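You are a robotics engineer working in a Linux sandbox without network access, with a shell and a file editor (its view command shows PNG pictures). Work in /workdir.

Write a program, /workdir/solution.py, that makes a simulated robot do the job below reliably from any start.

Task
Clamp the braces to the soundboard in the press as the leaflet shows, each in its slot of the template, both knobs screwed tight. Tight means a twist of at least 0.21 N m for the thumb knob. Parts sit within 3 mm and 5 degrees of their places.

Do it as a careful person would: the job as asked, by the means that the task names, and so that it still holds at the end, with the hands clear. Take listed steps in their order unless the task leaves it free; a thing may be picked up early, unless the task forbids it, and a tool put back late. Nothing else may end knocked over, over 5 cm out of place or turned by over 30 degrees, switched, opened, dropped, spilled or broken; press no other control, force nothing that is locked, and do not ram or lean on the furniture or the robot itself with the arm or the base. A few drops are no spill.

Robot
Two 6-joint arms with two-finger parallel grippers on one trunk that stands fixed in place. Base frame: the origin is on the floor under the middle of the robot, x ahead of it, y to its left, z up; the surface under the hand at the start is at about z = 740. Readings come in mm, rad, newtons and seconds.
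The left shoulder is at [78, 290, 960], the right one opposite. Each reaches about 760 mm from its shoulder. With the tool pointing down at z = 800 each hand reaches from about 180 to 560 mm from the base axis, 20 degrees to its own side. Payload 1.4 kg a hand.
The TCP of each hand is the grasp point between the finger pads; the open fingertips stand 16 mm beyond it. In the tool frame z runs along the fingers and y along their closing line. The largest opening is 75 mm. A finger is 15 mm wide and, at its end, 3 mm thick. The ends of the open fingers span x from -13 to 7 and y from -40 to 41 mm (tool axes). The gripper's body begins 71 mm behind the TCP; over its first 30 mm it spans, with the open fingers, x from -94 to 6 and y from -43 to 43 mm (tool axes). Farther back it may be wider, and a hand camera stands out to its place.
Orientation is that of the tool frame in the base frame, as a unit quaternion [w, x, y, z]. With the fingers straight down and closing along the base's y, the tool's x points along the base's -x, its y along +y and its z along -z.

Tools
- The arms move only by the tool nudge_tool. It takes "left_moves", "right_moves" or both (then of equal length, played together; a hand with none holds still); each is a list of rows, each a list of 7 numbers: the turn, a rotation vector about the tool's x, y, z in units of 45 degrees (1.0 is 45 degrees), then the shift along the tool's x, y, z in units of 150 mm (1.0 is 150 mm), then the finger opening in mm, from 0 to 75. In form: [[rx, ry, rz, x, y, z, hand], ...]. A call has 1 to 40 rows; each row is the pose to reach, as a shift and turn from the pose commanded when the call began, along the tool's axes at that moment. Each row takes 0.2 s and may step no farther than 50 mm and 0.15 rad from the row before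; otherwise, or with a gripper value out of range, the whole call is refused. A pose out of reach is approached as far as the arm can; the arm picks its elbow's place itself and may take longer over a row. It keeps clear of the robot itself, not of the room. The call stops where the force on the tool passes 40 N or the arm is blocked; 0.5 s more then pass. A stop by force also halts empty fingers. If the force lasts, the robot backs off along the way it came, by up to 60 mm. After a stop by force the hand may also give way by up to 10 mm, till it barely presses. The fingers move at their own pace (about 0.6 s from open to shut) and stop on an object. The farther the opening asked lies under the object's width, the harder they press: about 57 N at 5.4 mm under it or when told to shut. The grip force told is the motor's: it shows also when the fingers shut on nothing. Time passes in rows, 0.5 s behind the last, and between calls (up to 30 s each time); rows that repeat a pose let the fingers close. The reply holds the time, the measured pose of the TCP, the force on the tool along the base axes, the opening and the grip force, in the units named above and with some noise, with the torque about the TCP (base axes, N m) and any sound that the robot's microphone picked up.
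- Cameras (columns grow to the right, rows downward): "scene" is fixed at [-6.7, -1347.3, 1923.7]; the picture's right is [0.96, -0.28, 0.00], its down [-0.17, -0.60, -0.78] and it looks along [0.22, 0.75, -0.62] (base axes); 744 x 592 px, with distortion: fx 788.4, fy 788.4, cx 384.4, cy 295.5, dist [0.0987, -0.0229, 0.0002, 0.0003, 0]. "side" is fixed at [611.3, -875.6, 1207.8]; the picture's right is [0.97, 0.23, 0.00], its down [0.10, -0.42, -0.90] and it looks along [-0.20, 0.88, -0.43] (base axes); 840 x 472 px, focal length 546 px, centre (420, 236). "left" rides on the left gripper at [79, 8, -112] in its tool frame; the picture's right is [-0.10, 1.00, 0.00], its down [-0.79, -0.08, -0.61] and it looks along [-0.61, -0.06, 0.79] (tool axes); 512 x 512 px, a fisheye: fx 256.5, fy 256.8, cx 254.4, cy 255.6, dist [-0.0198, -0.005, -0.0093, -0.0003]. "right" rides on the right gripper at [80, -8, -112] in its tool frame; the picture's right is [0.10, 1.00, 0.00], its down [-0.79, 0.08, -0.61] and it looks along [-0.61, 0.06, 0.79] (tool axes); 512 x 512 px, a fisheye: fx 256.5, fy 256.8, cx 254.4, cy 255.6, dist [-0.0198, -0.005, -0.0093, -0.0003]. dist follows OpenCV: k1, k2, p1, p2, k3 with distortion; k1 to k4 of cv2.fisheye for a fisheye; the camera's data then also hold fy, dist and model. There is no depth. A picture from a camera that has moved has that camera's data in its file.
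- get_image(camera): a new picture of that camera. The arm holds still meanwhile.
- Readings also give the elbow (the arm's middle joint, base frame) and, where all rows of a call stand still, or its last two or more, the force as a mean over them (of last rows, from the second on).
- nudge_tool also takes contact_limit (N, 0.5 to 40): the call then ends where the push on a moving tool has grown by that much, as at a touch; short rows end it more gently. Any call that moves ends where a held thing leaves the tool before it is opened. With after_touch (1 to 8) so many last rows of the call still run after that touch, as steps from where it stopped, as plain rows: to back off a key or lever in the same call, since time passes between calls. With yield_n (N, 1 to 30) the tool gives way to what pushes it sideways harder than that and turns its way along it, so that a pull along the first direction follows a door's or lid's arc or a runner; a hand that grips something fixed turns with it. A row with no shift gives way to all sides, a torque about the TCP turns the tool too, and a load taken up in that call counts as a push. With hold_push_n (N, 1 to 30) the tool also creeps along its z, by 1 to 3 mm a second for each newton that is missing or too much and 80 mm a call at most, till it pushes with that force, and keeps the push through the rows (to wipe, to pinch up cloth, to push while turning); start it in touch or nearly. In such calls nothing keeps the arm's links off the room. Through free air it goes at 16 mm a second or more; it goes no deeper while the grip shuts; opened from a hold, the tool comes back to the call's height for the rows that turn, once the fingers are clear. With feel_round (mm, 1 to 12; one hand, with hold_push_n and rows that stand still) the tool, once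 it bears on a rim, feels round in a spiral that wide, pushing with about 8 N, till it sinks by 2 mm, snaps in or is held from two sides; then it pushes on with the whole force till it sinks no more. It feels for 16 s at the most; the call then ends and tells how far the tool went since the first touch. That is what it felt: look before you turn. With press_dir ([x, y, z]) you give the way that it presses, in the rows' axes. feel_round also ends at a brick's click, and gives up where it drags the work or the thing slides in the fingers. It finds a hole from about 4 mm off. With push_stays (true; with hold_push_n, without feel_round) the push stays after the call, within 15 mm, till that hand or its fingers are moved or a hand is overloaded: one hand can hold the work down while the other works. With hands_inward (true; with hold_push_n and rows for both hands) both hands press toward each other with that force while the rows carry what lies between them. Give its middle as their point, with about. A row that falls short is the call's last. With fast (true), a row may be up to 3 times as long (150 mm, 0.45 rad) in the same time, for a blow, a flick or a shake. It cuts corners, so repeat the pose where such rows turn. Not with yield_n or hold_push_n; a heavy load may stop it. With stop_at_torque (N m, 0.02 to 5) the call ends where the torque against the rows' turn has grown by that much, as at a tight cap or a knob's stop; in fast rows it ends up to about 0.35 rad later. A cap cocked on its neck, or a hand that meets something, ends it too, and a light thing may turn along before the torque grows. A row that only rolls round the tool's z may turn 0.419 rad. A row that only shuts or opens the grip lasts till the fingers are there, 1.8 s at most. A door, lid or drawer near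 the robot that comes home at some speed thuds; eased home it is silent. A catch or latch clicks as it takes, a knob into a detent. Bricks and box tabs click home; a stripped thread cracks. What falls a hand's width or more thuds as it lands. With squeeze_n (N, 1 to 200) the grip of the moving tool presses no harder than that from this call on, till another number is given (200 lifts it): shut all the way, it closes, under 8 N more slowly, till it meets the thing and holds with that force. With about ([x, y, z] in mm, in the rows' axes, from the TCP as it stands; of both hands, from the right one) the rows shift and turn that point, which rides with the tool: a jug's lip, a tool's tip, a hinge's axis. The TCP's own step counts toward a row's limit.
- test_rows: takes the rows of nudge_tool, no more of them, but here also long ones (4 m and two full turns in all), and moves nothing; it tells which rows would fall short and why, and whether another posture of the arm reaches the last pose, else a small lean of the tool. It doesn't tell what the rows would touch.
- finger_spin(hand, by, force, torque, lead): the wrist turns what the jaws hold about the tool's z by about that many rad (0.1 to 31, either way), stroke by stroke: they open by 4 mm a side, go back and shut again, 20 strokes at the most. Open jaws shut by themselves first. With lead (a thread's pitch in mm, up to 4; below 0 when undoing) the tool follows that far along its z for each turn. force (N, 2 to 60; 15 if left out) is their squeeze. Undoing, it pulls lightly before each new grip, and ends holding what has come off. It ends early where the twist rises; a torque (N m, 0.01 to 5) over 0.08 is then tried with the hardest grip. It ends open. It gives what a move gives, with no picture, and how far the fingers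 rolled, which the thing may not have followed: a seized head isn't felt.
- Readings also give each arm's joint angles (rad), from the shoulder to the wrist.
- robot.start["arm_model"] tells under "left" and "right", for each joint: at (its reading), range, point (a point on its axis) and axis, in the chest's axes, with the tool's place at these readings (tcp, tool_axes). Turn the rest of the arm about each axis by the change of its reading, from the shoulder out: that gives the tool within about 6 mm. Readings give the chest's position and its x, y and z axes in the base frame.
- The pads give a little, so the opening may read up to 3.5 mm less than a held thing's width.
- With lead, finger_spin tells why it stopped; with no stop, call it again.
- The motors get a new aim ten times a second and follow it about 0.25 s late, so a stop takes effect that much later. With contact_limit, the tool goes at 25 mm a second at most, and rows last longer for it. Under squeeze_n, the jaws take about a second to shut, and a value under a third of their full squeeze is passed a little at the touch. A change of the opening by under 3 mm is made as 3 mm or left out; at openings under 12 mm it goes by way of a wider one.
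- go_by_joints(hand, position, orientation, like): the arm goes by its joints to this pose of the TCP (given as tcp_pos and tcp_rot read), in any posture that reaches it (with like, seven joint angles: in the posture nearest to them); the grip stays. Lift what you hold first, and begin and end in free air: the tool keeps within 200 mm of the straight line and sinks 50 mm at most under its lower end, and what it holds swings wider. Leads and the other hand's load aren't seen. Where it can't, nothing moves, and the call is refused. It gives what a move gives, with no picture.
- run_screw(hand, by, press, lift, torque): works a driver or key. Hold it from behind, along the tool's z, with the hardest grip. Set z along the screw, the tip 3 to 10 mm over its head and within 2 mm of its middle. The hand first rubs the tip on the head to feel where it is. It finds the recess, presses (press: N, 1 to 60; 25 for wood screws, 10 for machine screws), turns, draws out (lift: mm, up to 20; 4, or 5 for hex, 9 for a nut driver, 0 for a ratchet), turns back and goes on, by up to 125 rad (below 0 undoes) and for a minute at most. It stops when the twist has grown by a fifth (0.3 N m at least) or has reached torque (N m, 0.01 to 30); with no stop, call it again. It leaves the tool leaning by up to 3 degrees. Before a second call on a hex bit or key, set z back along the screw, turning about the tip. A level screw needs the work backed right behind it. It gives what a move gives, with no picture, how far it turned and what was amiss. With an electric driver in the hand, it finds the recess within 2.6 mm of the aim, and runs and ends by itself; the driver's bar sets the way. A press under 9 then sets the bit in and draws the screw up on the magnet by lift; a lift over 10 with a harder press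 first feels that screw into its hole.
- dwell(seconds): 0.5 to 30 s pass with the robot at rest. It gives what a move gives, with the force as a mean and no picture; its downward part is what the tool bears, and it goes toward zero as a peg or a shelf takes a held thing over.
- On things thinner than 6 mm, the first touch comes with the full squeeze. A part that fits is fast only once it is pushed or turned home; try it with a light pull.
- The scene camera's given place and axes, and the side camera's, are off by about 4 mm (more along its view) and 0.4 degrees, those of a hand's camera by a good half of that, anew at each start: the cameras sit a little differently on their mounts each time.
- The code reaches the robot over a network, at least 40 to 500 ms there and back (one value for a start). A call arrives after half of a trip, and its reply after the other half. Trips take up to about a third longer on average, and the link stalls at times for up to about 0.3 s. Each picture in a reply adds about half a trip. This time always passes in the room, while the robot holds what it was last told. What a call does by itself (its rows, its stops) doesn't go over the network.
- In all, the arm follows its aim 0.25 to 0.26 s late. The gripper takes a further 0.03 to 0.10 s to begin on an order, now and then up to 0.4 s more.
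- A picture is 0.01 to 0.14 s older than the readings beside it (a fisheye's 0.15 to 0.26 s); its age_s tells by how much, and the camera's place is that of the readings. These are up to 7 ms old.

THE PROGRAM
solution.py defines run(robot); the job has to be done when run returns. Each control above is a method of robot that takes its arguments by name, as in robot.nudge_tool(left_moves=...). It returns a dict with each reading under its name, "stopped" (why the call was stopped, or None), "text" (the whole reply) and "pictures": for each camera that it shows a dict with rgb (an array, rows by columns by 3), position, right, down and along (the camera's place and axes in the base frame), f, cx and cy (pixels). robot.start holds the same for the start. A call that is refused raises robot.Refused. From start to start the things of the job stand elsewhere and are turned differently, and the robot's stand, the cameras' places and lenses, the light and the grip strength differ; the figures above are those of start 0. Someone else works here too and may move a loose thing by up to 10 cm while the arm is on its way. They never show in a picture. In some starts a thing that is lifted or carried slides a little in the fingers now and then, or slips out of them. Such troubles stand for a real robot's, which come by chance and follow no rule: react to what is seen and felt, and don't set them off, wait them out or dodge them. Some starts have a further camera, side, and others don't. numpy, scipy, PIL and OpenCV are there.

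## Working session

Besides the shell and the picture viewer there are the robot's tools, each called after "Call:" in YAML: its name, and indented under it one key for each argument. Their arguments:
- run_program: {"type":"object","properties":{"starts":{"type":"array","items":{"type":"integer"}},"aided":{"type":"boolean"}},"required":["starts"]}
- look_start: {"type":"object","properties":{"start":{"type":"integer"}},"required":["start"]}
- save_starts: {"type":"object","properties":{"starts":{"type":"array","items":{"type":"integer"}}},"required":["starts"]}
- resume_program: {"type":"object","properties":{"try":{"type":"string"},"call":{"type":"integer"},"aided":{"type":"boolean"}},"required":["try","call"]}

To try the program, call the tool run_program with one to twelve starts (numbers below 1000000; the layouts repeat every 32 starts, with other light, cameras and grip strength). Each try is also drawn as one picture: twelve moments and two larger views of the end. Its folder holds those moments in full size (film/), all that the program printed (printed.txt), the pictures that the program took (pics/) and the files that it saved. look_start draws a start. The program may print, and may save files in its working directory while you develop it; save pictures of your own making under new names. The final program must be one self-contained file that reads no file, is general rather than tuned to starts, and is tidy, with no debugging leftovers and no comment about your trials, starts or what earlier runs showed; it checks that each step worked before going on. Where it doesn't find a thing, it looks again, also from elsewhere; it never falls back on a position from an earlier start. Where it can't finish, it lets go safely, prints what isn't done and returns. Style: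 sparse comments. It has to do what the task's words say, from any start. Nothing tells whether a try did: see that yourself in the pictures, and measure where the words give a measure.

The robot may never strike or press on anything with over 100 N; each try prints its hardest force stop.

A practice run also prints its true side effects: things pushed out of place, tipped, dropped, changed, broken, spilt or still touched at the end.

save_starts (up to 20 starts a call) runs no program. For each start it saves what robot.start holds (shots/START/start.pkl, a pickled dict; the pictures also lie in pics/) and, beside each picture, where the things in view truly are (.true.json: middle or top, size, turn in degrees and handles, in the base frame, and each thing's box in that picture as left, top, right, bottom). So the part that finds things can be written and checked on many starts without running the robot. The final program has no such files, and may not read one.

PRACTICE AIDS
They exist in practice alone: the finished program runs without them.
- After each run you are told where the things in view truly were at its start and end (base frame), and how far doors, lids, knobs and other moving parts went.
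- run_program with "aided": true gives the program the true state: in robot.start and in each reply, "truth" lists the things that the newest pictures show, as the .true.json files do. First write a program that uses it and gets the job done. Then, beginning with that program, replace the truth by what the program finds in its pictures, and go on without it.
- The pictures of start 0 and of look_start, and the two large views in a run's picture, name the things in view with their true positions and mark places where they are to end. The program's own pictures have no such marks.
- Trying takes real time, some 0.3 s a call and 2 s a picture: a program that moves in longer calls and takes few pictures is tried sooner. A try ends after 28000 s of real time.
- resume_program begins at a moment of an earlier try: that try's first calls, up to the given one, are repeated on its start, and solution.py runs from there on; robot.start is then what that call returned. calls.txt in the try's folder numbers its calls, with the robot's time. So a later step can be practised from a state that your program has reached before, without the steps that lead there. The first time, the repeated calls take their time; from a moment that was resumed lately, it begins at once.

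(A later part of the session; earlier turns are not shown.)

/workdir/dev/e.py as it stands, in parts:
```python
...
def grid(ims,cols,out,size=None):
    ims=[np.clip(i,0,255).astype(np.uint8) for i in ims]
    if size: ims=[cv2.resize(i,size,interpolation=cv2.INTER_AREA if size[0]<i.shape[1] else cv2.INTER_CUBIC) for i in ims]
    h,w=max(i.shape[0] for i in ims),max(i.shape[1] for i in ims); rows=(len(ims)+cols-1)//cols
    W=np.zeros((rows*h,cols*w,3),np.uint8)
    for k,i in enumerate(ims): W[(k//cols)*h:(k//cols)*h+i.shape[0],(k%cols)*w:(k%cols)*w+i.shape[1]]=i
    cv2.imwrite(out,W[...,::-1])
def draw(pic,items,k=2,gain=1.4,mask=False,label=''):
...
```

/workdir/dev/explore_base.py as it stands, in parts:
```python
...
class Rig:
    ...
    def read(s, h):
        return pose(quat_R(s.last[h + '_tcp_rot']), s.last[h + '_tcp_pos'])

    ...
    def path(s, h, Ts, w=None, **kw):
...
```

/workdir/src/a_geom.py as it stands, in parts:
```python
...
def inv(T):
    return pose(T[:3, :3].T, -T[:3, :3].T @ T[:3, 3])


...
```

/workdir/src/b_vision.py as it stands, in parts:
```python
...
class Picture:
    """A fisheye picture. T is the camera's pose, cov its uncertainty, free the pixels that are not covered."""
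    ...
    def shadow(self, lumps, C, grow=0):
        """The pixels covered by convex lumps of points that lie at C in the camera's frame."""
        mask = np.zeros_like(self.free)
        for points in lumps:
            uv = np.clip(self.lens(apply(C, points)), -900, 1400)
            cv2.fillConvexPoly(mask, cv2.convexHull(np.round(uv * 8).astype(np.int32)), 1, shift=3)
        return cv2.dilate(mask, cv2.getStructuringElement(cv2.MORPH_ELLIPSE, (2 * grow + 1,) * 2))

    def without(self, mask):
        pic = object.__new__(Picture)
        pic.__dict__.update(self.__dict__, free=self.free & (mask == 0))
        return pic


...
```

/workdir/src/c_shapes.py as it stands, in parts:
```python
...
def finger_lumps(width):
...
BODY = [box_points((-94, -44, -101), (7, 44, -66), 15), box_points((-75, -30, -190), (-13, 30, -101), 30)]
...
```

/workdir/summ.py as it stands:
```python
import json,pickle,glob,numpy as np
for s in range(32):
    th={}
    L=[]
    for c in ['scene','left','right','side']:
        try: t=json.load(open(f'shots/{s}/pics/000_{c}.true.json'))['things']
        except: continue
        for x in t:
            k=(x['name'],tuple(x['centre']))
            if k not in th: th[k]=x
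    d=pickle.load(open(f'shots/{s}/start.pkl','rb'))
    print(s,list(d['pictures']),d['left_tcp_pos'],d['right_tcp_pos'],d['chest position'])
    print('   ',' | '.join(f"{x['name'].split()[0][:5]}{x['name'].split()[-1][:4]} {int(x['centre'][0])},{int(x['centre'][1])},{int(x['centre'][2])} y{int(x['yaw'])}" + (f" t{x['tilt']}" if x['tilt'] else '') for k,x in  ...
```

```bash
cd /workdir && cat src/e_find.py src/f_bench.py dev/hook.py dev/x1.py dev/e.py
```

```text
# Finding things

def table_green(pic):
    img = pic.img[pic.free > 0]
    green = img[(img[:, 1] > 1.12 * img[:, 0]) & (img[:, 1] > 1.05 * img[:, 2])]
    return np.median(green, 0) if len(green) > 300 else np.array([55.0, 85.0, 60.0])


def ramp(value, middle, half):
    return np.clip((value - middle) / half, -1, 1)


def orange(img, green):
    return ramp((img[..., 0] - img[..., 1]) / (img[..., 0] + img[..., 1] + 30), .24, .06)


def wooden(img, green):
    return np.minimum(ramp((img[..., 0] - img[..., 1]) / green[1], .12, .12), -orange(img, green))


def stencil(shape, yaw, cell):
    """Weights that like the shape's colour within its outline and dislike it around and in its holes."""
    half = int((np.linalg.norm(shape.outline, axis=1).max() + 16) / cell)

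    def filled(polys):
        mask = np.zeros((2 * half + 1,) * 2, np.uint8)
        cv2.fillPoly(mask, [np.round((p @ rz(yaw)[:2, :2].T / cell + half) * 8).astype(np.int32) for p in polys], 1, shift=3)
        return mask

    body, holes = filled([shape.outline]), filled(shape.holes)
    around = cv2.dilate(body, np.ones((7, 7), np.uint8)) - body
    return sum(k * m.astype(np.float32) / max(1, m.sum()) for k, m in ((.5, body - holes), (-.35, around), (-.15, holes)))


def guesses(pic, shape, z, cue, count=4, cell=4.0):
    """The most likely level poses of a large thing that stands at height z."""
    xs, ys = np.arange(100, 900, cell), np.arange(-760, 760, cell)
    img, seen = pic.ortho(shift(z=z + shape.top), xs, ys)
    votes = (cue(img, table_green(pic)) * seen).astype(np.float32)
    found = []
    for yaw in np.arange(0, 360, 6) * DEG:
        _, score, _, (i, j) = cv2.minMaxLoc(cv2.filter2D(votes, -1, stencil(shape, yaw, cell), borderType=cv2.BORDER_CONSTANT))
        found.append((score, flat(xs[i], ys[j], z, yaw)))
    best = []
    for score, X in sorted(found, key=lambda f: -f[0]):
        if score > .3 and all(apart(X, B) > 25 or abs(yaw_of(inv(B) @ X)) > 20 * DEG for B in best):
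            best.append(X)
    return best[:count]


def fit_at(pic, edges, X, doubt):
    """Fits edges near the pose X in the room; the fit's X is the pose as this arm's model sees it."""
    fit = Fit(pic, edges, inv(pic.T) @ X, doubt + carried(pic.cov, inv(X)))
    fit.X = pic.T @ fit.C
    return fit


def on_table(move, turn, height=.3):
    return spread(np.array([.1, .1, turn]), np.array([move, move, height]))


def levelled(X, z):
    return flat(X[0, 3], X[1, 3], z, yaw_of(X))


def search(pic, shape, z, cue):
    fits = [fit_at(pic, shape.edges, X, on_table(5, 3)) for X in guesses(pic, shape, z, cue)]
    fits = [f for f in fits if f.share > .55 and f.good > .25 * len(shape.edges.P) / 2]
    return max(fits, key=lambda f: f.good * f.share, default=None)


# The bench

class Thing:
    def __init__(self, shape, X):
        self.shape, self.X = shape, X

    def boxes(self):
        B = self.shape.boxes
        centres = apply(self.X, np.c_[B[:, :2], B[:, 4]])
        return np.c_[centres[:, :2], np.full(len(B), yaw_of(self.X)), B[:, 2:4], centres[:, 2]]


PLINTH = np.array([[0, 0, 0, 170, 400, 895]])


def clearance(points, boxes, floor=TABLE):
    """The least distance of points from the floor and from upright boxes (x, y, yaw, half length, half width, top)."""
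    d = points[:, None, :2] - boxes[:, :2]
    c, s = np.cos(boxes[:, 2]), np.sin(boxes[:, 2])
    outside = np.stack([np.abs(d[..., 0] * c + d[..., 1] * s) - boxes[:, 3], np.abs(d[..., 1] * c - d[..., 0] * s) - boxes[:, 4], points[:, 2:] - boxes[:, 5]])
    gap = np.linalg.norm(np.maximum(outside, 0), axis=0) + np.minimum(outside.max(0), 0)
    return min(gap.min(initial=1e3), points[:, 2].min() - floor)


def hand_points(opening):
    return np.vstack(finger_lumps(opening) + BODY + [CAMERA])


def bearing(hand, point):
    return np.arctan2(point[1] - SHOULDER[hand][1], point[0] - SHOULDER[hand][0])


class Bench:
    """What is known of the table, and how the arms get about and look at it."""

    def __init__(self, robot):
        self.arms = {hand: Arm(robot, hand) for hand in SIDE}
        self.things, self.views, self.press, self.busy = [], [], None, None

    def boxes(self, but=()):
        return np.vstack([PLINTH] + [t.boxes() for t in self.things if t not in but])

    def arm(self, hand):
        """The arm that is to work now; the other one makes room."""
        if self.busy not in (None, hand):
            self.park(self.arms[self.busy])
        self.busy = hand
        return self.arms[hand]

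    def park(self, arm):
        side = SIDE[arm.hand]
        self.travel(arm, arm.model.solve(pose(pointing(side * 45 * DEG), (270, side * 510, 940))))

    def travel(self, arm, q, pace=1.0):
        """Goes to joint angles by a way that is high enough."""
        points = hand_points(arm.opening)
        if arm.load is not None:
            points = np.vstack([points, arm.load])
        boxes, floor = self.boxes(), TABLE + (35 if self.press else 80)

        def above(q, lift):
            return arm.model.solve(shift(z=lift) @ arm.model.tool(q)) if lift else q

        def room(q):
            return clearance(apply(arm.model.tool(q), points), boxes, floor)

        ends = [next((above(end, lift) for lift in range(0, 160, 10) if room(above(end, lift)) > 22), end) for end in (arm.q, q)]
        for lift in range(0, 150, 20):
            a, b = above(ends[0], lift), above(ends[1], lift)
            if min(room(between) for between in np.linspace(a, b, 3 + int(np.abs(a - b).max() / .08))) > 18:
                break
        path, last = [], arm.q
        for q in (ends[0], a, b, ends[1], q):
            if np.abs(q - last).max() > 1e-4:
                way = np.sign(q - last) * (np.abs(q - last) > .5 * DEG)
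                path.append(arm.led(q, way))
                last = q
        arm.send(path + path[-1:] + [arm.rest_aim(last)], pace)

    def view(self, arm, point, far=330.0, tilt=0.0, turn=0.0, lean=0.0):
        """Takes a picture of a point from that far off; angles in degrees from the arm's own direction."""
        heading = bearing(arm.hand, point)
        for angle in np.arange(tilt, 50, 5):
            R = pointing(heading, angle * DEG, lean * DEG) @ rz(-turn * DEG)
            T = pose(R, point - R @ (MOUNT[arm.hand][:3, 3] + far * np.array([-.17, 0, .985])))
            q, spare = joints(arm.hand, T)
            if spare > 10 and q[3] < Q_MAX[3] and clearance(apply(T, hand_points(75)), PLINTH) > 25:
                break
        self.travel(arm, arm.model.solve(T))
        return arm.look()

    def learn(self, pic, fit, z=None):
        self.views.append((pic.hand, pic.q, fit, z))
        self.press.X = calibrate({hand: arm.model for hand, arm in self.arms.items()}, self.views, self.press.X)
        self.arms[pic.hand].place_camera(pic)
        fit.X = pic.T @ fit.C

    def find(self, arm, shape, z, cue, places):
        for place in places:
            pic = self.view(arm, np.array([*place, z]), 350, 10)
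            fit = search(pic, shape, z, cue)
            if fit:
                return pic, fit
        raise Trouble(f'the {shape.name} is not to be seen')

    def find_press(self):
        """Finds the press, and calibrates both arms on views of it."""
        for arm in self.arms.values():
            arm.anchor()
            self.park(arm)
        for hand, side in SIDE.items():
            arm = self.arm(hand)
            places = [(x, y * side) for y in (30, 200, -130) for x in (520, 400, 620)]
            pic, fit = self.find(arm, PRESS, TABLE + 24, wooden, ([self.press.X[:2, 3]] if self.press else []) + places)
            if not self.press:
                self.press = Thing(PRESS, levelled(fit.X, TABLE + 24))
                self.things.append(self.press)
            self.learn(pic, fit)
            for far, tilt, turn, lean, y in ((270, 5, -65, 0, 0), (240, 25, -25, 18, -30), (250, 0, 0, 0, 80), (240, 30, 30, -18, 0), (270, 5, 65, 0, 30)):
                pic = self.view(arm, self.press.X[:3, 3] + [0, y * side, 0], far, tilt, turn, lean)
                fit = fit_at(pic, PRESS.edges, self.press.X, on_table(1, .3))
                if fit.share > .7 and fit.good > 150:
                    self.learn(pic, fit)


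import pickle, time, os, copy, traceback
np.set_printoptions(precision=2, suppress=True, linewidth=170)
REC = {'pics': [], 'calls': [], 'notes': []}
_look, _note = Arm.look, Arm.note
NOW = {'t': 0.0, 'call': 0, 'reply': None}


def say(*a):
    print(f"[{NOW['t']:.0f}s c{NOW['call']} p{len(REC['pics']) - 1}]", *a)


def look_(self):
    pic = _look(self)
    REC['pics'].append(dict(hand=self.hand, q=pic.q, T=pic.T, cov=pic.cov, width=self.width, mount=self.model.mount, eye=self.model.eye(),
                            f=pic.f, c=pic.c, k=pic.k, t=NOW['t'], call=NOW['call'], fits=[], truth=NOW.get('truth')))
    pic.rec = REC['pics'][-1]
    return pic


def note_(self, reply):
    _note(self, reply)
    NOW['t'], NOW['reply'] = reply['t'], reply
    REC['calls'].append((self.hand, reply['t'], self.q.copy(), getattr(self, 'aim', self.q).copy(), self.width, reply[self.hand + '_force']))
    for line in reply.get('text', '').split('\n'):
        if 'sound' in line or 'heard' in line:
            say(line)


Arm.look, Arm.note = look_, note_
_fit = Fit.__init__


def fit_(self, pic, E, guess, cov, reach=None):
    _fit(self, pic, E, guess, cov, reach)
    if hasattr(pic, 'rec'):
        pic.rec['fits'].append(dict(E=[a.astype(np.float32) for a in E.fields()] if False else len(E.P), guess=guess, cov=cov, C=self.C, good=self.good, share=self.share))


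Fit.__init__ = fit_


class Counted:
    def __init__(self, robot):
        self.robot, self.start, self.Refused = robot, robot.start, robot.Refused

    def __getattr__(self, name):
        f = getattr(self.robot, name)

        def call(**kw):
            r = f(**kw)
            NOW['call'] += 1
            if 'truth' in r:
                NOW['truth'] = r['truth']
            return r
        return call


def dump():
    pickle.dump(REC, open('rec.pkl', 'wb'))


def run(robot):
    b = Bench(Counted(robot))
    try:
        b.find_press()
        say('press', b.press.X[:3, 3], yaw_of(b.press.X) / DEG, len(b.views))
        X, Y = b.press.X[:2, 3]
        for hand, shape, cue in (('right', TEMPLATE, orange), ('left', BOARD, wooden)):
            arm, s = b.arm(hand), SIDE[hand]
            pic, fit = b.find(arm, shape, 764, cue, [(X - 70, Y + s * 280)])
            b.learn(pic, fit, 764)
            say(shape.name, fit.X[:3, 3], yaw_of(fit.X) / DEG, fit.good, fit.share)
            REC[shape.name] = fit.X
            for dx, dy in ((-150, 200), (-150, 480), (110, 480), (110, 220)):
                b.view(arm, np.array([X + dx, Y + s * dy, 748]), 300)
            for h, a in b.arms.items():
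                REC[h] = a.model.par
            REC['press'] = b.press.X
            # how well the arm settles
            rng = np.random.default_rng(0)
            for k in range(3):
                T = pose(pointing(bearing(hand, (X - 60, Y + s * 80)) + rng.uniform(-1, 1), rng.uniform(.2, .5)), (X - 60, Y + s * 80, 850) + rng.normal(0, 10, 3))
                b.travel(arm, arm.model.solve(shift(z=30) @ T))
                arm.follow(arm.line(T), .4)
                out = []
                for i in range(6):
                    step, err = arm.correction(T, (0, 0, 12), (.5, .5, .7, 1, 1, .6))
                    out.append(f"{err:.1f}{''.join(str(j + 1) for j in np.flatnonzero(step)).join('()')}")
                    if not step.any():
                        break
                    arm.follow([arm.q + step], .3)
                say(*out, arm.tool()[:3, 3] - T[:3, 3])
            print(arm.lead / DEG)
    finally:
        dump()
import os,pickle,glob,json,time,copy
_root=os.path.dirname(os.path.dirname(os.path.abspath(__file__)))
for _f in sorted(glob.glob(_root+'/src/*.py')): exec(compile(open(_f).read(),_f,'exec'))
exec(open(_root+'/dev/plot.py').read())
np.set_printoptions(precision=2,suppress=True,linewidth=170)
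def grid(ims,cols,out,size=None):
    ims=[np.clip(i,0,255).astype(np.uint8) for i in ims]
    if size: ims=[cv2.resize(i,size,interpolation=cv2.INTER_AREA if size[0]<i.shape[1] else cv2.INTER_CUBIC) for i in ims]
    h,w=max(i.shape[0] for i in ims),max(i.shape[1] for i in ims); rows=(len(ims)+cols-1)//cols
    W=np.zeros((rows*h,cols*w,3),np.uint8)
    for k,i in enumerate(ims): W[(k//cols)*h:(k//cols)*h+i.shape[0],(k%cols)*w:(k%cols)*w+i.shape[1]]=i
    cv2.imwrite(out,W[...,::-1])
def draw(pic,items,k=2,gain=1.4,mask=False,label=''):
    im=pic.img*gain
    if mask: im=im*(.6+.4*pic.free[...,None])+(1-pic.free[...,None])*[0,0,50]
    im=cv2.resize(np.clip(im,0,255).astype(np.uint8),None,fx=k,fy=k,interpolation=cv2.INTER_CUBIC)
    for E,C in items:
        idx,uv,n,J=locate(pic,E,C)
        if not len(idx): continue
        off,st=find_edges(pic,uv,n,E.w[idx],E.kind[idx]==2,2)
        for p,o,f in zip(uv,off,st>3):
            cv2.circle(im,tuple(int(round(v*4)) for v in (p+.5)*k-.5),3,(0,255,0) if f and abs(o)<.8 else (255,0,255),-1,cv2.LINE_AA,2)
    im=im[::-1,::-1].copy()
    if label: cv2.putText(im,label,(5,18),0,.55,(255,255,0),2)
    return im
```

View /workdir/start0/pics/000_scene.png

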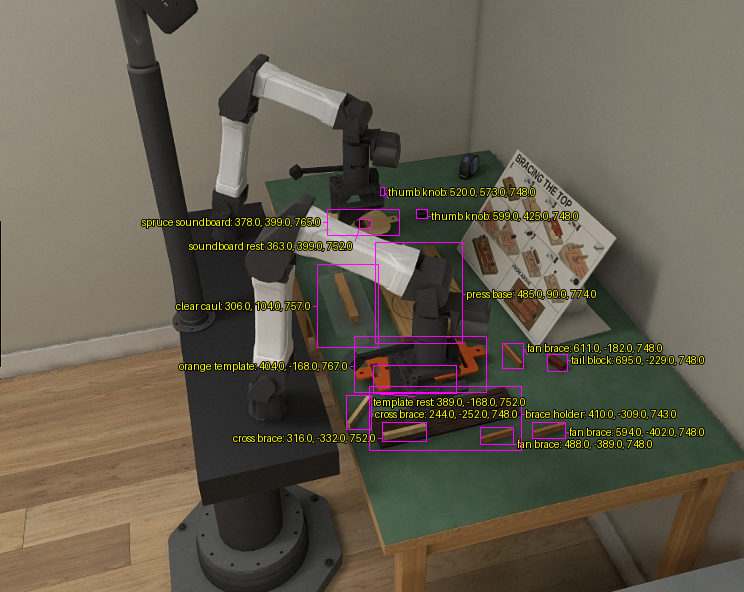

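View /workdir/start0/pics/000_side.png

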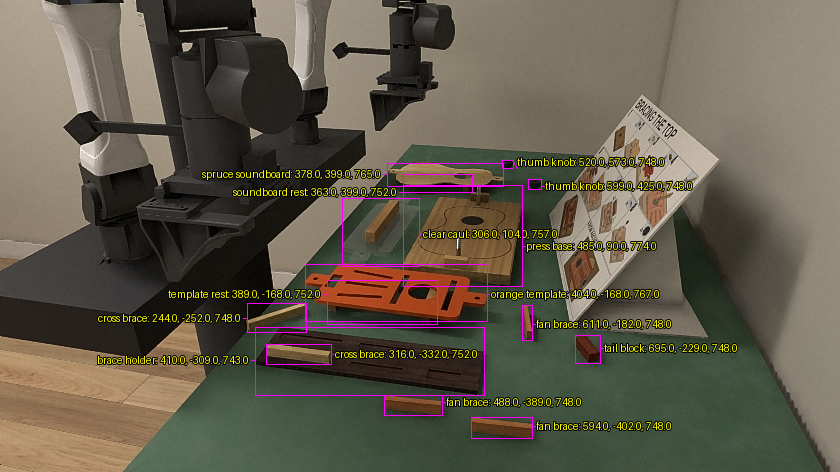

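```bash
cd /workdir && python3 summ.py | head -120; ls runs | tail -30; ls runs/007_start0 runs/007_start0/pics | head -80
```

```text
0 ['scene', 'right', 'left', 'side'] [300.1, 144.3, 961.8] [275.8, -442.4, 959.9] [-0.1, 0.1, 960.1]
    bracehold 410,-309,743 y-88 | clearcaul 306,104,757 y-91 | crossbrac 244,-252,748 y46 | crossbrac 316,-332,752 y2 | fanbrac 488,-389,748 y-176 | fanbrac 594,-402,748 y-176 | fanbrac 611,-182,748 y98 | orangtemp 404,-168,767 y180 | pressbase 485,90,774 y-90 | soundrest 363,399,752 y-90 | sprucsoun 378,399,765 y180 | tailbloc 695,-229,748 y-65 | templrest 389,-168,752 y-90 | thumbknob 520,573,748 y87 | thumbknob 599,425,748 y-78
1 ['scene', 'right', 'left', 'side'] [323.5, 85.8, 962.6] [244.6, -480.3, 1018.4] [-0.0, -0.2, 959.9]
    bracehold 504,-402,743 y-90 | clearcaul 383,2,757 y-92 | crossbrac 666,-322,748 y162 | crossbrac 693,-232,748 y14 | fanbrac 365,-494,748 y140 | fanbrac 462,-472,748 y-175 | fanbrac 742,-472,748 y-179 | orangtemp 511,-255,767 y179 | pressbase 585,-10,774 y-90 | soundrest 468,267,752 y-90 | sprucsoun 483,267,765 y-180 | tailbloc 331,-348,748 y-105 | templrest 496,-255,752 y-91 | thumbknob 381,441,748 y-111 | thumbknob 558,395,748 y-44
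2 ['scene', 'right', 'left', 'side'] [318.1, 92.5, 963.4] [245.8, -479.8, 997.5] [-0.1, 0.1, 959.7]
    bracehold 404,-352,743 y-90 | clearcaul 319,37,757 y-87 | crossbrac 237,-64,748 y93 | crossbrac 622,-290,748 y20 | fanbrac 422,-455,748 y-165 | fanbrac 483,-299,748 y-177 | fanbrac 498,-524,748 y-139 | leaflleaf 736,-19,873 y-99 | orangtemp 410,-219,767 y180 | pressbase 485,40,774 y-90 | soundrest 328,319,752 y-92 | sprucsoun 343,318,765 y178 | tailbloc 284,-465,748 y162 | templrest 395,-218,752 y-90 | thumbknob 471,542,748 y97 | thumbknob 578,394,748 y-170
3 ['scene', 'right', 'left', 'side'] [272.1, -7.3, 965.2] [330.3, -395.2, 961.8] [-0.2, 0.2, 960.0]
    bracehold 454,-502,743 y-90 | clearcaul 352,-107,757 y-89 | crossbrac 307,-350,748 y102 | crossbrac 393,-644,748 y-123 | fanbrac 520,-441,748 y-7 | fanbrac 605,-583,748 y-141 | fanbrac 679,-385,748 y24 | orangtemp 460,-369,767 y180 | pressbase 535,-110,774 y-90 | soundrest 533,188,752 y-86 | sprucsoun 548,189,765 y-176 | tailbloc 275,-480,748 y-100 | templrest 445,-368,752 y-90 | thumbknob 315,230,748 y57 | thumbknob 352,366,748 y32
4 ['scene', 'right', 'left', 'side'] [274.8, 446.2, 1015.3] [251.5, -479.9, 987.2] [0.1, -0.1, 959.9]
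    bracehold 504,-352,743 y-90 | clearcaul 390,33,757 y-86 | crossbrac 398,-472,748 y100 | crossbrac 472,-457,748 y-96 | fanbrac 544,-301,748 y-5 | fanbrac 550,-456,748 y-107 | fanbrac 683,-476,748 y21 | orangtemp 510,-219,767 y180 | soundrest 552,319,752 y-86 | sprucsoun 567,320,765 y-176 | tailbloc 751,-240,748 y97 | templrest 495,-218,752 y-90 | thumbknob 402,511,748 y130 | thumbknob 529,460,748 y-121
5 ['scene', 'right', 'left', 'side'] [309.3, 119.5, 962.2] [246.4, -480.6, 959.5] [0.1, -0.1, 960.0]
    bracehold 454,-352,743 y-90 | clearcaul 358,38,757 y-94 | crossbrac 420,-296,748 y6 | crossbrac 557,-489,748 y-129 | fanbrac 392,-448,748 y170 | fanbrac 549,-413,743 y14 t90 | fanbrac 650,-159,748 y-88 | orangtemp 464,-202,767 y-180 | pressbase 535,40,774 y-90 | soundrest 525,373,752 y-91 | sprucsoun 540,373,765 y179 | tailbloc 712,-337,748 y11 | templrest 449,-201,752 y-90 | thumbknob 317,381,748 y-120 | thumbknob 345,264,748 y141
6 ['scene', 'right', 'left', 'side'] [308.6, 125.6, 990.5] [282.9, -175.1, 1026.8] [0.1, -0.0, 960.0]
    bracehold 454,-352,743 y-90 | clearcaul 364,50,757 y-89 | crossbrac 273,-393,748 y-93 | crossbrac 493,-447,748 y-123 | fanbrac 321,-272,748 y43 | fanbrac 410,-444,748 y131 | fanbrac 654,-187,748 y86 | orangtemp 458,-205,767 y-180 | pressbase 535,40,774 y-90 | soundrest 423,358,752 y-86 | sprucsoun 438,359,765 y-176 | tailbloc 659,-368,748 y-90 | templrest 443,-205,752 y-90 | thumbknob 380,250,748 y3 | thumbknob 578,403,748 y66
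7 ['scene', 'right', 'left', 'side'] [300.4, 392.2, 960.5] [203.7, -519.6, 988.5] [0.0, 0.0, 960.1]
    bracehold 404,-452,743 y-90 | clearcaul 311,-80,757 y-93 | crossbrac 286,-556,748 y74 | crossbrac 422,-544,748 y22 | fanbrac 221,-357,748 y-80 | fanbrac 361,-399,748 y1 | fanbrac 661,-408,748 y12 | orangtemp 401,-320,767 y180 | soundrest 395,215,752 y-90 | sprucsoun 410,215,765 y180 | tailbloc 611,-569,748 y1 | templrest 386,-319,752 y-90 | thumbknob 427,336,748 y78 | thumbknob 436,466,748 y-67
8 ['scene', 'right', 'left', 'side'] [276.1, 442.7, 957.0] [245.7, -482.0, 1011.8] [0.1, 0.1, 960.1]
    bracehold 504,-402,743 y-90 | clearcaul 387,-3,757 y-91 | crossbrac 335,-238,748 y92 | crossbrac 438,-491,748 y-173 | fanbrac 387,-458,748 y-177 | fanbrac 719,-224,748 y-127 | fanbrac 738,-417,748 y-175 | orangtemp 503,-283,767 y179 | soundrest 488,285,752 y-89 | sprucsoun 503,285,765 y-179 | tailbloc 654,-333,748 y14 | templrest 488,-282,752 y-91 | thumbknob 420,440,748 y54 | thumbknob 725,181,748 y-42
9 ['scene', 'right', 'left', 'side'] [284.5, 425.0, 960.0] [283.7, -564.3, 964.6] [-0.0, 0.0, 959.8]
    bracehold 454,-352,743 y-90 | clearcaul 343,25,757 y-88 | crossbrac 308,-213,748 y-40 | crossbrac 509,-295,748 y-167 | fanbrac 623,-160,748 y-37 | fanbrac 645,-456,748 y174 | fanbrac 662,-342,748 y-114 | orangtemp 460,-219,767 y180 | soundrest 463,331,752 y-94 | sprucsoun 478,330,765 y176 | tailbloc 418,-481,748 y-163 | templrest 445,-218,752 y-90 | thumbknob 293,242,748 y99 | thumbknob 517,487,748 y131
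10 ['scene', 'right', 'left', 'side'] [307.0, 126.1, 962.4] [262.7, -457.5, 1006.4] [-0.1, 0.1, 960.0]
    bracehold 404,-302,743 y-90 | clearcaul 311,97,757 y-89 | crossbrac 272,-201,748 y-97 | crossbrac 309,-428,748 y-77 | fanbrac 398,-400,748 y-17 | fanbrac 534,-443,748 y-98 | fanbrac 591,-396,748 y113 | orangtemp 444,-159,767 y-179 | pressbase 485,90,774 y-90 | soundrest 347,375,752 y-89 | sprucsoun 362,376,765 y-179 | tailbloc 632,-276,748 y113 | templrest 429,-159,752 y-89 | thumbknob 442,620,748 y-137 | thumbknob 541,569,748 y-124
11 ['scene', 'right', 'left', 'side'] [302.2, 141.5, 994.2] [261.0, -465.7, 1007.2] [0.1, -0.0, 960.0]
    bracehold 563,-350,743 y-89 | clearcaul 443,46,757 y-92 | crossbrac 402,-205,748 y-82 | crossbrac 574,-437,748 y99 | fanbrac 438,-439,748 y13 | fanbrac 753,-274,748 y-50 | fanbrac 758,-458,748 y149 | orangtemp 558,-205,767 y178 | pressbase 635,40,774 y-90 | soundrest 566,318,752 y-91 | sprucsoun 581,317,765 y179 | tailbloc 533,-274,748 y-18 | thumbknob 389,315,748 y-47 | thumbknob 416,467,748 y-170
12 ['scene', 'right', 'left', 'side'] [299.9, 394.4, 957.2] [328.6, -329.0, 962.2] [-0.1, 0.0, 959.8]
    bracehold 404,-452,743 y-90 | clearcaul 314,-55,757 y-93 | crossbrac 287,-243,748 y-5 | crossbrac 707,-438,748 y103 | fanbrac 261,-361,748 y-104 | fanbrac 416,-530,748 y152 | fanbrac 561,-409,748 y-24 | orangtemp 410,-319,767 y180 | pressbase 485,-60,774 y-90 | soundrest 380,212,752 y-91 | sprucsoun 395,212,765 y179 | tailbloc 509,-562,748 y-68 | templrest 395,-318,752 y-90 | thumbknob 477,412,748 y31 | thumbknob 543,199,748 y21
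13 ['scene', 'right', 'left', 'side'] [287.8, 425.1, 961.6] [234.1, -499.5, 961.3] [-0.2, -0.0, 959.8]
    bracehold 504,-402,743 y-90 | clearcaul 389,-31,757 y-90 | crossbrac 481,-533,748 y-37 | crossbrac 652,-300,748 y81 | fanbrac 517,-423,752 y0 | fanbrac 712,-261,748 y-42 | fanbrac 715,-429,748 y-100 | orangtemp 510,-269,767 y180 | soundrest 490,265,752 y-88 | sprucsoun 505,266,765 y-178 | tailbloc 355,-488,748 y-89 | templrest 495,-268,752 y-90 | thumbknob 534,376,748 y45 | thumbknob 651,396,748 y118
14 ['scene', 'right', 'left', 'side'] [320.2, 100.1, 962.1] [349.4, -180.3, 962.1] [-0.1, -0.0, 960.1]
    bracehold 454,-352,743 y-90 | clearcaul 326,41,757 y-90 | crossbrac 293,-211,748 y-73 | crossbrac 294,-466,748 y90 | fanbrac 391,-441,748 y-177 | fanbrac 479,-548,748 y-60 | fanbrac 699,-333,748 y-162 | orangtemp 467,-208,767 y177 | pressbase 535,40,774 y-90 | soundrest 423,316,752 y-88 | sprucsoun 438,317,765 y-178 | tailbloc 646,-404,748 y-39 | templrest 452,-206,752 y-93 | thumbknob 553,434,748 y-162 | thumbknob 618,501,748 y32
15 ['scene', 'right', 'left', 'side'] [267.4, 55.2, 963.3] [232.8, -495.3, 960.6] [-0.0, 0.0, 960.0]
    bracehold 404,-402,743 y-90 | clearcaul 312,-23,757 y-89 | crossbrac 265,-499,748 y-48 | crossbrac 379,-508,748 y105 | fanbrac 443,-509,748 y-40 | fanbrac 499,-316,748 y-40 | fanbrac 585,-460,748 y-109 | orangtemp 335,-294,767 y-166 | pressbase 485,-10,774 y-90 | soundrest 391,269,752 y-89 | sprucsoun 406,269,765 y-179 | tailbloc 618,-201,748 y-107 | templrest 320,-297,752 y-76 | thumbknob 401,438,748 y38 | thumbknob 507,391,748 y86
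16 ['scene', 'right', 'left', 'side'] [281.2, 429.5, 957.4] [237.5, -491.8, 960.0] [0.2, -0.2, 959.8]
    bracehold 454,-402,743 y-90 | clearcaul 337,-6,757 y-91 | crossbrac 459,-562,748 y20 | crossbrac 515,-216,748 y179 | fanbrac 368,-482,748 y51 | fanbrac 456,-495,748 y-173 | fanbrac 749,-224,748 y61 | orangtemp 440,-278,767 y177 | soundrest 507,283,752 y-96 | sprucsoun 522,282,765 y174 | tailbloc 646,-497,748 y115 | templrest 425,-277,752 y-93 | thumbknob 384,475,748 y61 | thumbknob 542,431,748 y0
17 ['scene', 'right', 'left', 'side'] [310.1, 116.6, 962.2] [240.4, -490.1, 959.7] [-0.1, 0.2, 960.0]
    bracehold 502,-405,743 y-93 | clearcaul 401,-16,757 y-93 | crossbrac 410,-379,752 y-3 | crossbrac 533,-202,748 y-10 | fanbrac 426,-538,748 y-53 | fanbrac 653,-524,748 y11 | fanbrac 734,-400,748 y70 | orangtemp 517,-271,767 y176 | pressbase 585,-10,774 y-90 | soundrest 470,302,752 y-97 | sprucsoun 485,300,765 y173 | tailbloc 342,-301,748 y-84 | templrest 502,-270,752 y-94 | thumbknob 513,489,748 y3 | thumbknob 676,473,748 y-9
18 ['scene', 'right', 'left', 'side'] [305.8, 128.7, 962.3] [252.7, -476.7, 1002.8] [0.3, 0.1, 960.1]
    bracehold 504,-352,743 y-90 | clearcaul 402,48,757 y-82 | crossbrac 401,-431,748 y0 | crossbrac 557,-440,748 y28 | fanbrac 361,-234,748 y97 | fanbrac 498,-279,748 y-13 | fanbrac 517,-373,752 y0 | orangtemp 542,-211,767 y178 | pressbase 585,40,774 y-90 | soundrest 596,343,752 y-93 | sprucsoun 611,343,765 y177 | tailbloc 614,-293,748 y-8 | thumbknob 379,432,748 y-65 | thumbknob 503,510,748 y-157
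19 ['scene', 'right', 'left', 'side'] [269.8, 41.0, 963.9] [304.6, -250.4, 1017.3] [-0.0, 0.2, 960.1]
    bracehold 454,-452,743 y-90 | clearcaul 341,-57,757 y-92 | crossbrac 332,-526,748 y-155 | crossbrac 414,-568,748 y97 | fanbrac 499,-582,748 y-86 | fanbrac 578,-555,748 y-46 | fanbrac 612,-375,748 y169 | orangtemp 449,-311,767 y179 | pressbase 535,-60,774 y-90 | soundrest 403,219,752 y-91 | sprucsoun 418,219,765 y179 | tailbloc 593,-280,748 y-98 | templrest 434,-311,752 y-91 | thumbknob 356,142,748 y128 | thumbknob 410,408,748 y-104
20 ['scene', 'right', 'left', 'side'] [270.0, 36.9, 964.3] [359.6, -316.6, 961.9] [-0.0, -0.1, 959.8]
    bracehold 404,-402,743 y-90 | clearcaul 292,-16,757 y79 | crossbrac 282,-259,748 y150 | crossbrac 286,-502,748 y-54 | fanbrac 479,-555,748 y-165 | fanbrac 500,-462,743 y-14 t90 | fanbrac 663,-307,748 y32 | orangtemp 514,-258,767 y180 | pressbase 485,-10,774 y-90 | soundrest 420,295,752 y-79 | sprucsoun 435,298,765 y-169 | tailbloc 591,-454,748 y-71 | templrest 499,-257,752 y-90 | thumbknob 273,298,748 y-49 | thumbknob 576,228,748 y136
21 ['scene', 'right', 'left', 'side'] [286.7, 421.2, 956.9] [334.0, -264.7, 961.7] [0.1, 0.1, 960.0]
    bracehold 432,-431,743 y-90 | clearcaul 293,-13,757 y-92 | crossbrac 304,-543,748 y-62 | crossbrac 338,-410,752 y0 | fanbrac 245,-291,748 y-51 | fanbrac 406,-365,748 y171 | fanbrac 590,-246,748 y-17 | orangtemp 410,-269,767 y180 | pressbase 485,-10,774 y-90 | soundrest 398,305,752 y-90 | sprucsoun 413,305,765 y-180 | tailbloc 369,-515,748 y-11 | templrest 395,-268,752 y-90 | thumbknob 451,442,748 y15 | thumbknob 550,221,748 y-140
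22 ['scene', 'right', 'left', 'side'] [313.2, 110.5, 963.4] [252.8, -477.8, 985.8] [-0.0, 0.0, 960.1]
    bracehold 454,-352,743 y-90 | clearcaul 367,46,757 y-88 | crossbrac 310,-481,748 y-128 | crossbrac 360,-331,752 y0 | fanbrac 478,-298,748 y-170 | fanbrac 483,-463,748 y29 | fanbrac 705,-389,748 y52 | orangtemp 469,-213,767 y180 | pressbase 535,40,774 y-90 | soundrest 454,362,752 y-87 | sprucsoun 469,363,765 y-177 | tailbloc 286,-163,748 y-173 | templrest 454,-213,752 y-90 | thumbknob 391,519,748 y-140 | thumbknob 701,283,748 y-120
23 ['scene', 'right', 'left', 'side'] [310.0, 117.2, 962.6] [288.4, -166.9, 1023.7] [-0.0, 0.1, 960.0]
    bracehold 404,-352,743 y-90 | clearcaul 313,28,757 y-89 | crossbrac 504,-458,748 y-83 | crossbrac 588,-469,748 y40 | fanbrac 352,-459,748 y-107 | fanbrac 417,-331,752 y0 | fanbrac 575,-331,748 y119 | orangtemp 419,-212,767 y-179 | pressbase 485,40,774 y-90 | soundrest 365,309,752 y-92 | sprucsoun 380,308,765 y178 | tailbloc 350,-301,748 y6 | templrest 404,-212,752 y-89 | thumbknob 335,475,748 y36 | thumbknob 440,480,748 y124
24 ['scene', 'right', 'left', 'side'] [271.4, 27.3, 996.9] [306.6, -247.5, 1003.5] [-0.0, 0.1, 960.2]
    bracehold 454,-452,743 y-90 | clearcaul 363,-71,757 y-93 | crossbrac 323,-564,748 y-77 | crossbrac 391,-580,748 y-98 | fanbrac 425,-506,748 y-13 | fanbrac 532,-254,748 y4 | fanbrac 602,-517,743 y160 t90 | orangtemp 450,-332,767 y-172 | pressbase 535,-60,774 y-90 | soundrest 447,229,752 y-97 | sprucsoun 462,227,765 y173 | tailbloc 527,-567,748 y69 | templrest 435,-334,752 y-82 | thumbknob 353,389,748 y43 | thumbknob 605,424,748 y150
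25 ['scene', 'right', 'left', 'side'] [265.8, 60.7, 963.3] [299.2, -256.8, 997.7] [-0.1, 0.0, 960.2]
    bracehold 454,-502,743 y-90 | clearcaul 374,-119,757 y-91 | crossbrac 307,-328,748 y149 | crossbrac 668,-577,748 y80 | fanbrac 388,-450,748 y11 | fanbrac 425,-644,748 y49 | fanbrac 637,-337,748 y77 | orangtemp 460,-369,767 y180 | pressbase 535,-110,774 y-90 | soundrest 386,193,752 y-100 | sprucsoun 401,191,765 y170 | tailbloc 474,-575,748 y136 | templrest 445,-368,752 y-90 | thumbknob 284,-118,748 y97 | thumbknob 574,346,748 y-125
26 ['scene', 'right', 'left', 'side'] [267.4, -40.2, 964.9] [337.5, -389.7, 962.5] [0.1, 0.0, 960.0]
    bracehold 404,-502,743 y-90 | clearcaul 283,-126,757 y-89 | crossbrac 290,-454,748 y179 | crossbrac 420,-610,748 y163 | fanbrac 344,-603,748 y82 | fanbrac 639,-536,748 y-29 | fanbrac 667,-442,748 y-149 | orangtemp 410,-369,767 y180 | pressbase 485,-110,774 y-90 | soundrest 347,171,752 y-95 | sprucsoun 362,170,765 y175 | tailbloc 254,-603,748 y48 | templrest 395,-368,752 y-90 | thumbknob 402,324,748 y-150 | thumbknob 414,264,748 y-117
27 ['scene', 'right', 'left', 'side'] [255.3, 92.0, 997.6] [356.1, -251.8, 962.5] [0.3, -0.0, 959.9]
    bracehold 404,-352,743 y-90 | clearcaul 300,27,757 y-93 | crossbrac 364,-512,748 y-161 | crossbrac 476,-303,748 y-2 | fanbrac 286,-175,748 y33 | fanbrac 310,-267,748 y95 | fanbrac 464,-440,748 y-144 | orangtemp 437,-217,767 y179 | pressbase 485,40,774 y-90 | soundrest 404,333,752 y-88 | sprucsoun 419,333,765 y-178 | tailbloc 676,-286,748 y167 | templrest 422,-216,752 y-91 | thumbknob 439,486,748 y-94 | thumbknob 511,444,748 y-76
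28 ['scene', 'right', 'left', 'side'] [269.2, 42.5, 964.2] [207.5, -522.1, 959.9] [0.0, -0.1, 960.2]
    bracehold 404,-452,743 y-90 | clearcaul 317,-80,757 y-91 | crossbrac 227,-542,748 y-100 | crossbrac 334,-587,748 y111 | fanbrac 438,-390,748 y178 | fanbrac 471,-579,748 y-19 | fanbrac 589,-532,748 y71 | orangtemp 410,-319,767 y180 | pressbase 485,-60,774 y-90 | soundrest 417,232,752 y-92 | sprucsoun 432,231,765 y178 | tailbloc 542,-355,748 y-150 | templrest 395,-318,752 y-90 | thumbknob 310,381,748 y-27 | thumbknob 487,408,748 y-46
29 ['scene', 'right', 'left', 'side'] [303.1, 138.9, 1003.0] [275.2, -450.6, 959.7] [0.2, -0.1, 959.9]
    bracehold 430,-295,743 y-94 | clearcaul 352,99,757 y-93 | crossbrac 663,-366,748 y-118 | crossbrac 674,-265,748 y130 | fanbrac 295,-123,748 y26 | fanbrac 443,-385,748 y141 | fanbrac 445,-275,752 y-4 | orangtemp 458,-165,767 y179 | pressbase 535,90,774 y-90 | soundrest 387,379,752 y-93 | sprucsoun 402,378,765 y177 | tailbloc 531,-323,752 y-4 | templrest 443,-164,752 y-91 | thumbknob 389,464,748 y145 | thumbknob 422,576,748 y-137
30 ['scene', 'right', 'left', 'side'] [267.5, 53.3, 984.7] [233.7, -495.0, 960.1] [-0.0, -0.2, 959.9]
    bracehold 454,-402,743 y-90 | clearcaul 335,-12,757 y-91 | crossbrac 547,-535,748 y30 | crossbrac 746,-471,748 y154 | fanbrac 297,-518,748 y82 | fanbrac 442,-529,748 y73 | fanbrac 686,-346,748 y123 | orangtemp 477,-272,767 y-177 | pressbase 535,-10,774 y-90 | soundrest 399,292,752 y-92 | sprucsoun 414,291,765 y178 | tailbloc 287,-292,748 y-31 | templrest 462,-273,752 y-87 | thumbknob 463,508,748 y45 | thumbknob 620,190,748 y-5
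31 ['scene', 'right', 'left', 'side'] [322.6, 228.4, 983.2] [279.7, -441.2, 981.4] [-0.0, -0.2, 959.9]
    bracehold 454,-302,743 y-90 | clearcaul 349,81,757 y-89 | crossbrac 306,-228,748 y-14 | crossbrac 694,-206,748 y-40 | fanbrac 281,-161,748 y-79 | fanbrac 343,-408,748 y68 | fanbrac 484,-411,748 y-28 | orangtemp 460,-169,767 y180 | pressbase 535,90,774 y-90 | soundrest 418,385,752 y-98 | sprucsoun 432,383,765 y172 | tailbloc 649,-371,748 y106 | templrest 445,-168,752 y-90 | thumbknob 438,565,748 y73 | thumbknob 670,312,748 y-128
003_start2
004_start2
004_start23
005_start23
006_start23
007_start0
007_start11
007_start12
007_start16
007_start20
007_start22
007_start24
007_start25
007_start26
007_start29
007_start5
007_start8
runs/007_start0:
calls.txt
film
film.png
pics
printed.txt
rec.pkl
solution.py

runs/007_start0/pics:
000_left.json
000_left.png
000_right.json
000_right.png
000_scene.json
000_scene.png
000_side.json
000_side.png
007_left.json
007_left.png
010_left.json
010_left.png
012_left.json
012_left.png
015_left.json
015_left.png
017_left.json
017_left.png
020_left.json
020_left.png
024_right.json
024_right.png
026_right.json
026_right.png
029_right.json
029_right.png
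031_right.json
031_right.png
033_right.json
033_right.png
036_right.json
036_right.png
039_right.json
039_right.png
041_right.json
041_right.png
044_right.json
044_right.png
046_right.json
046_right.png
048_right.json
048_right.png
082_left.json
082_left.png
084_left.json
084_left.png
087_left.json
087_left.png
089_left.json
089_left.png
091_left.json
091_left.png
```

```bash
cd /workdir && cat > dev/load.py <<'EOF'
exec(open('/workdir/dev/e.py').read().replace('__file__','"/workdir/dev/e.py"'))
def load(run):
    R=pickle.load(open(f'/workdir/runs/{run}/rec.pkl','rb'))
    files=[f for f in sorted(glob.glob(f'/workdir/runs/{run}/pics/*.png'),key=lambda f:int(os.path.basename(f).split('_')[0])) if not os.path.basename(f).startswith('000') and ('left' in f or 'right' in f)]
    def get(i):
        m=R['pics'][i]
        f=[f for f in files if int(os.path.basename(f).split('_')[0])==m['call']+R.get('call0',0)]
        f=f[0] if f else files[i]
        pic=Picture(dict(rgb=cv2.imread(f)[...,::-1],f=m['f'][0],fy=m['f'][1],cx=m['c'][0],cy=m['c'][1],dist=m['k']))
        pic.T,pic.cov,pic.q,pic.hand,pic.meta=m['T'],m['cov'],m['q'],m['hand'],m
        return pic.without(pic.shadow(finger_lumps(m['width'])+BODY,inv(m['mount']),2))
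    return R,get
def truth(start):
    out={}
    for f in glob.glob(f'/workdir/shots/{start%32}/pics/*.true.json'):
        d=json.load(open(f))
        for t in (d['things'] if isinstance(d,dict) and 'things' in d else d):
            out[json.dumps({k:v for k,v in t.items() if 'box' not in k},sort_keys=True)]=t
    return list(out.values())
EOF
cat > t1.py <<'EOF'
exec(open('dev/load.py').read())
print(truth(0)[:3])
ims=[]
for s,i in ((0,14),(0,16),(20,15),(11,15),(25,20),(8,21)):
    R,get=load(f'007_start{s}')
    ims.append(draw(get(i),[],1,1.4,label=f'{s}:{i}'))
grid(ims,3,'v1.png')
EOF
python3 t1.py
```

```text
[{'name': 'spruce soundboard', 'centre': [378.0, 399.0, 765.0], 'size': [288.0, 170.0, 2.0], 'yaw': 180.0, 'tilt': 0, 'foot_top_z': [764.0, 766.0], 'box': [360, 86, 474, 272]}, {'name': 'orange template', 'centre': [404.0, -168.0, 767.0], 'size': [288.0, 119.0, 7.0], 'yaw': 180.0, 'tilt': 0, 'foot_top_z': [764.0, 771.0], 'box': [36, 164, 134, 315]}, {'name': 'cross brace', 'centre': [244.0, -252.0, 748.0], 'size': [88.0, 9.0, 16.0], 'yaw': 46.0, 'tilt': 0, 'foot_top_z': [740.0, 756.0], 'box': [6, 159, 48, 205]}]
```

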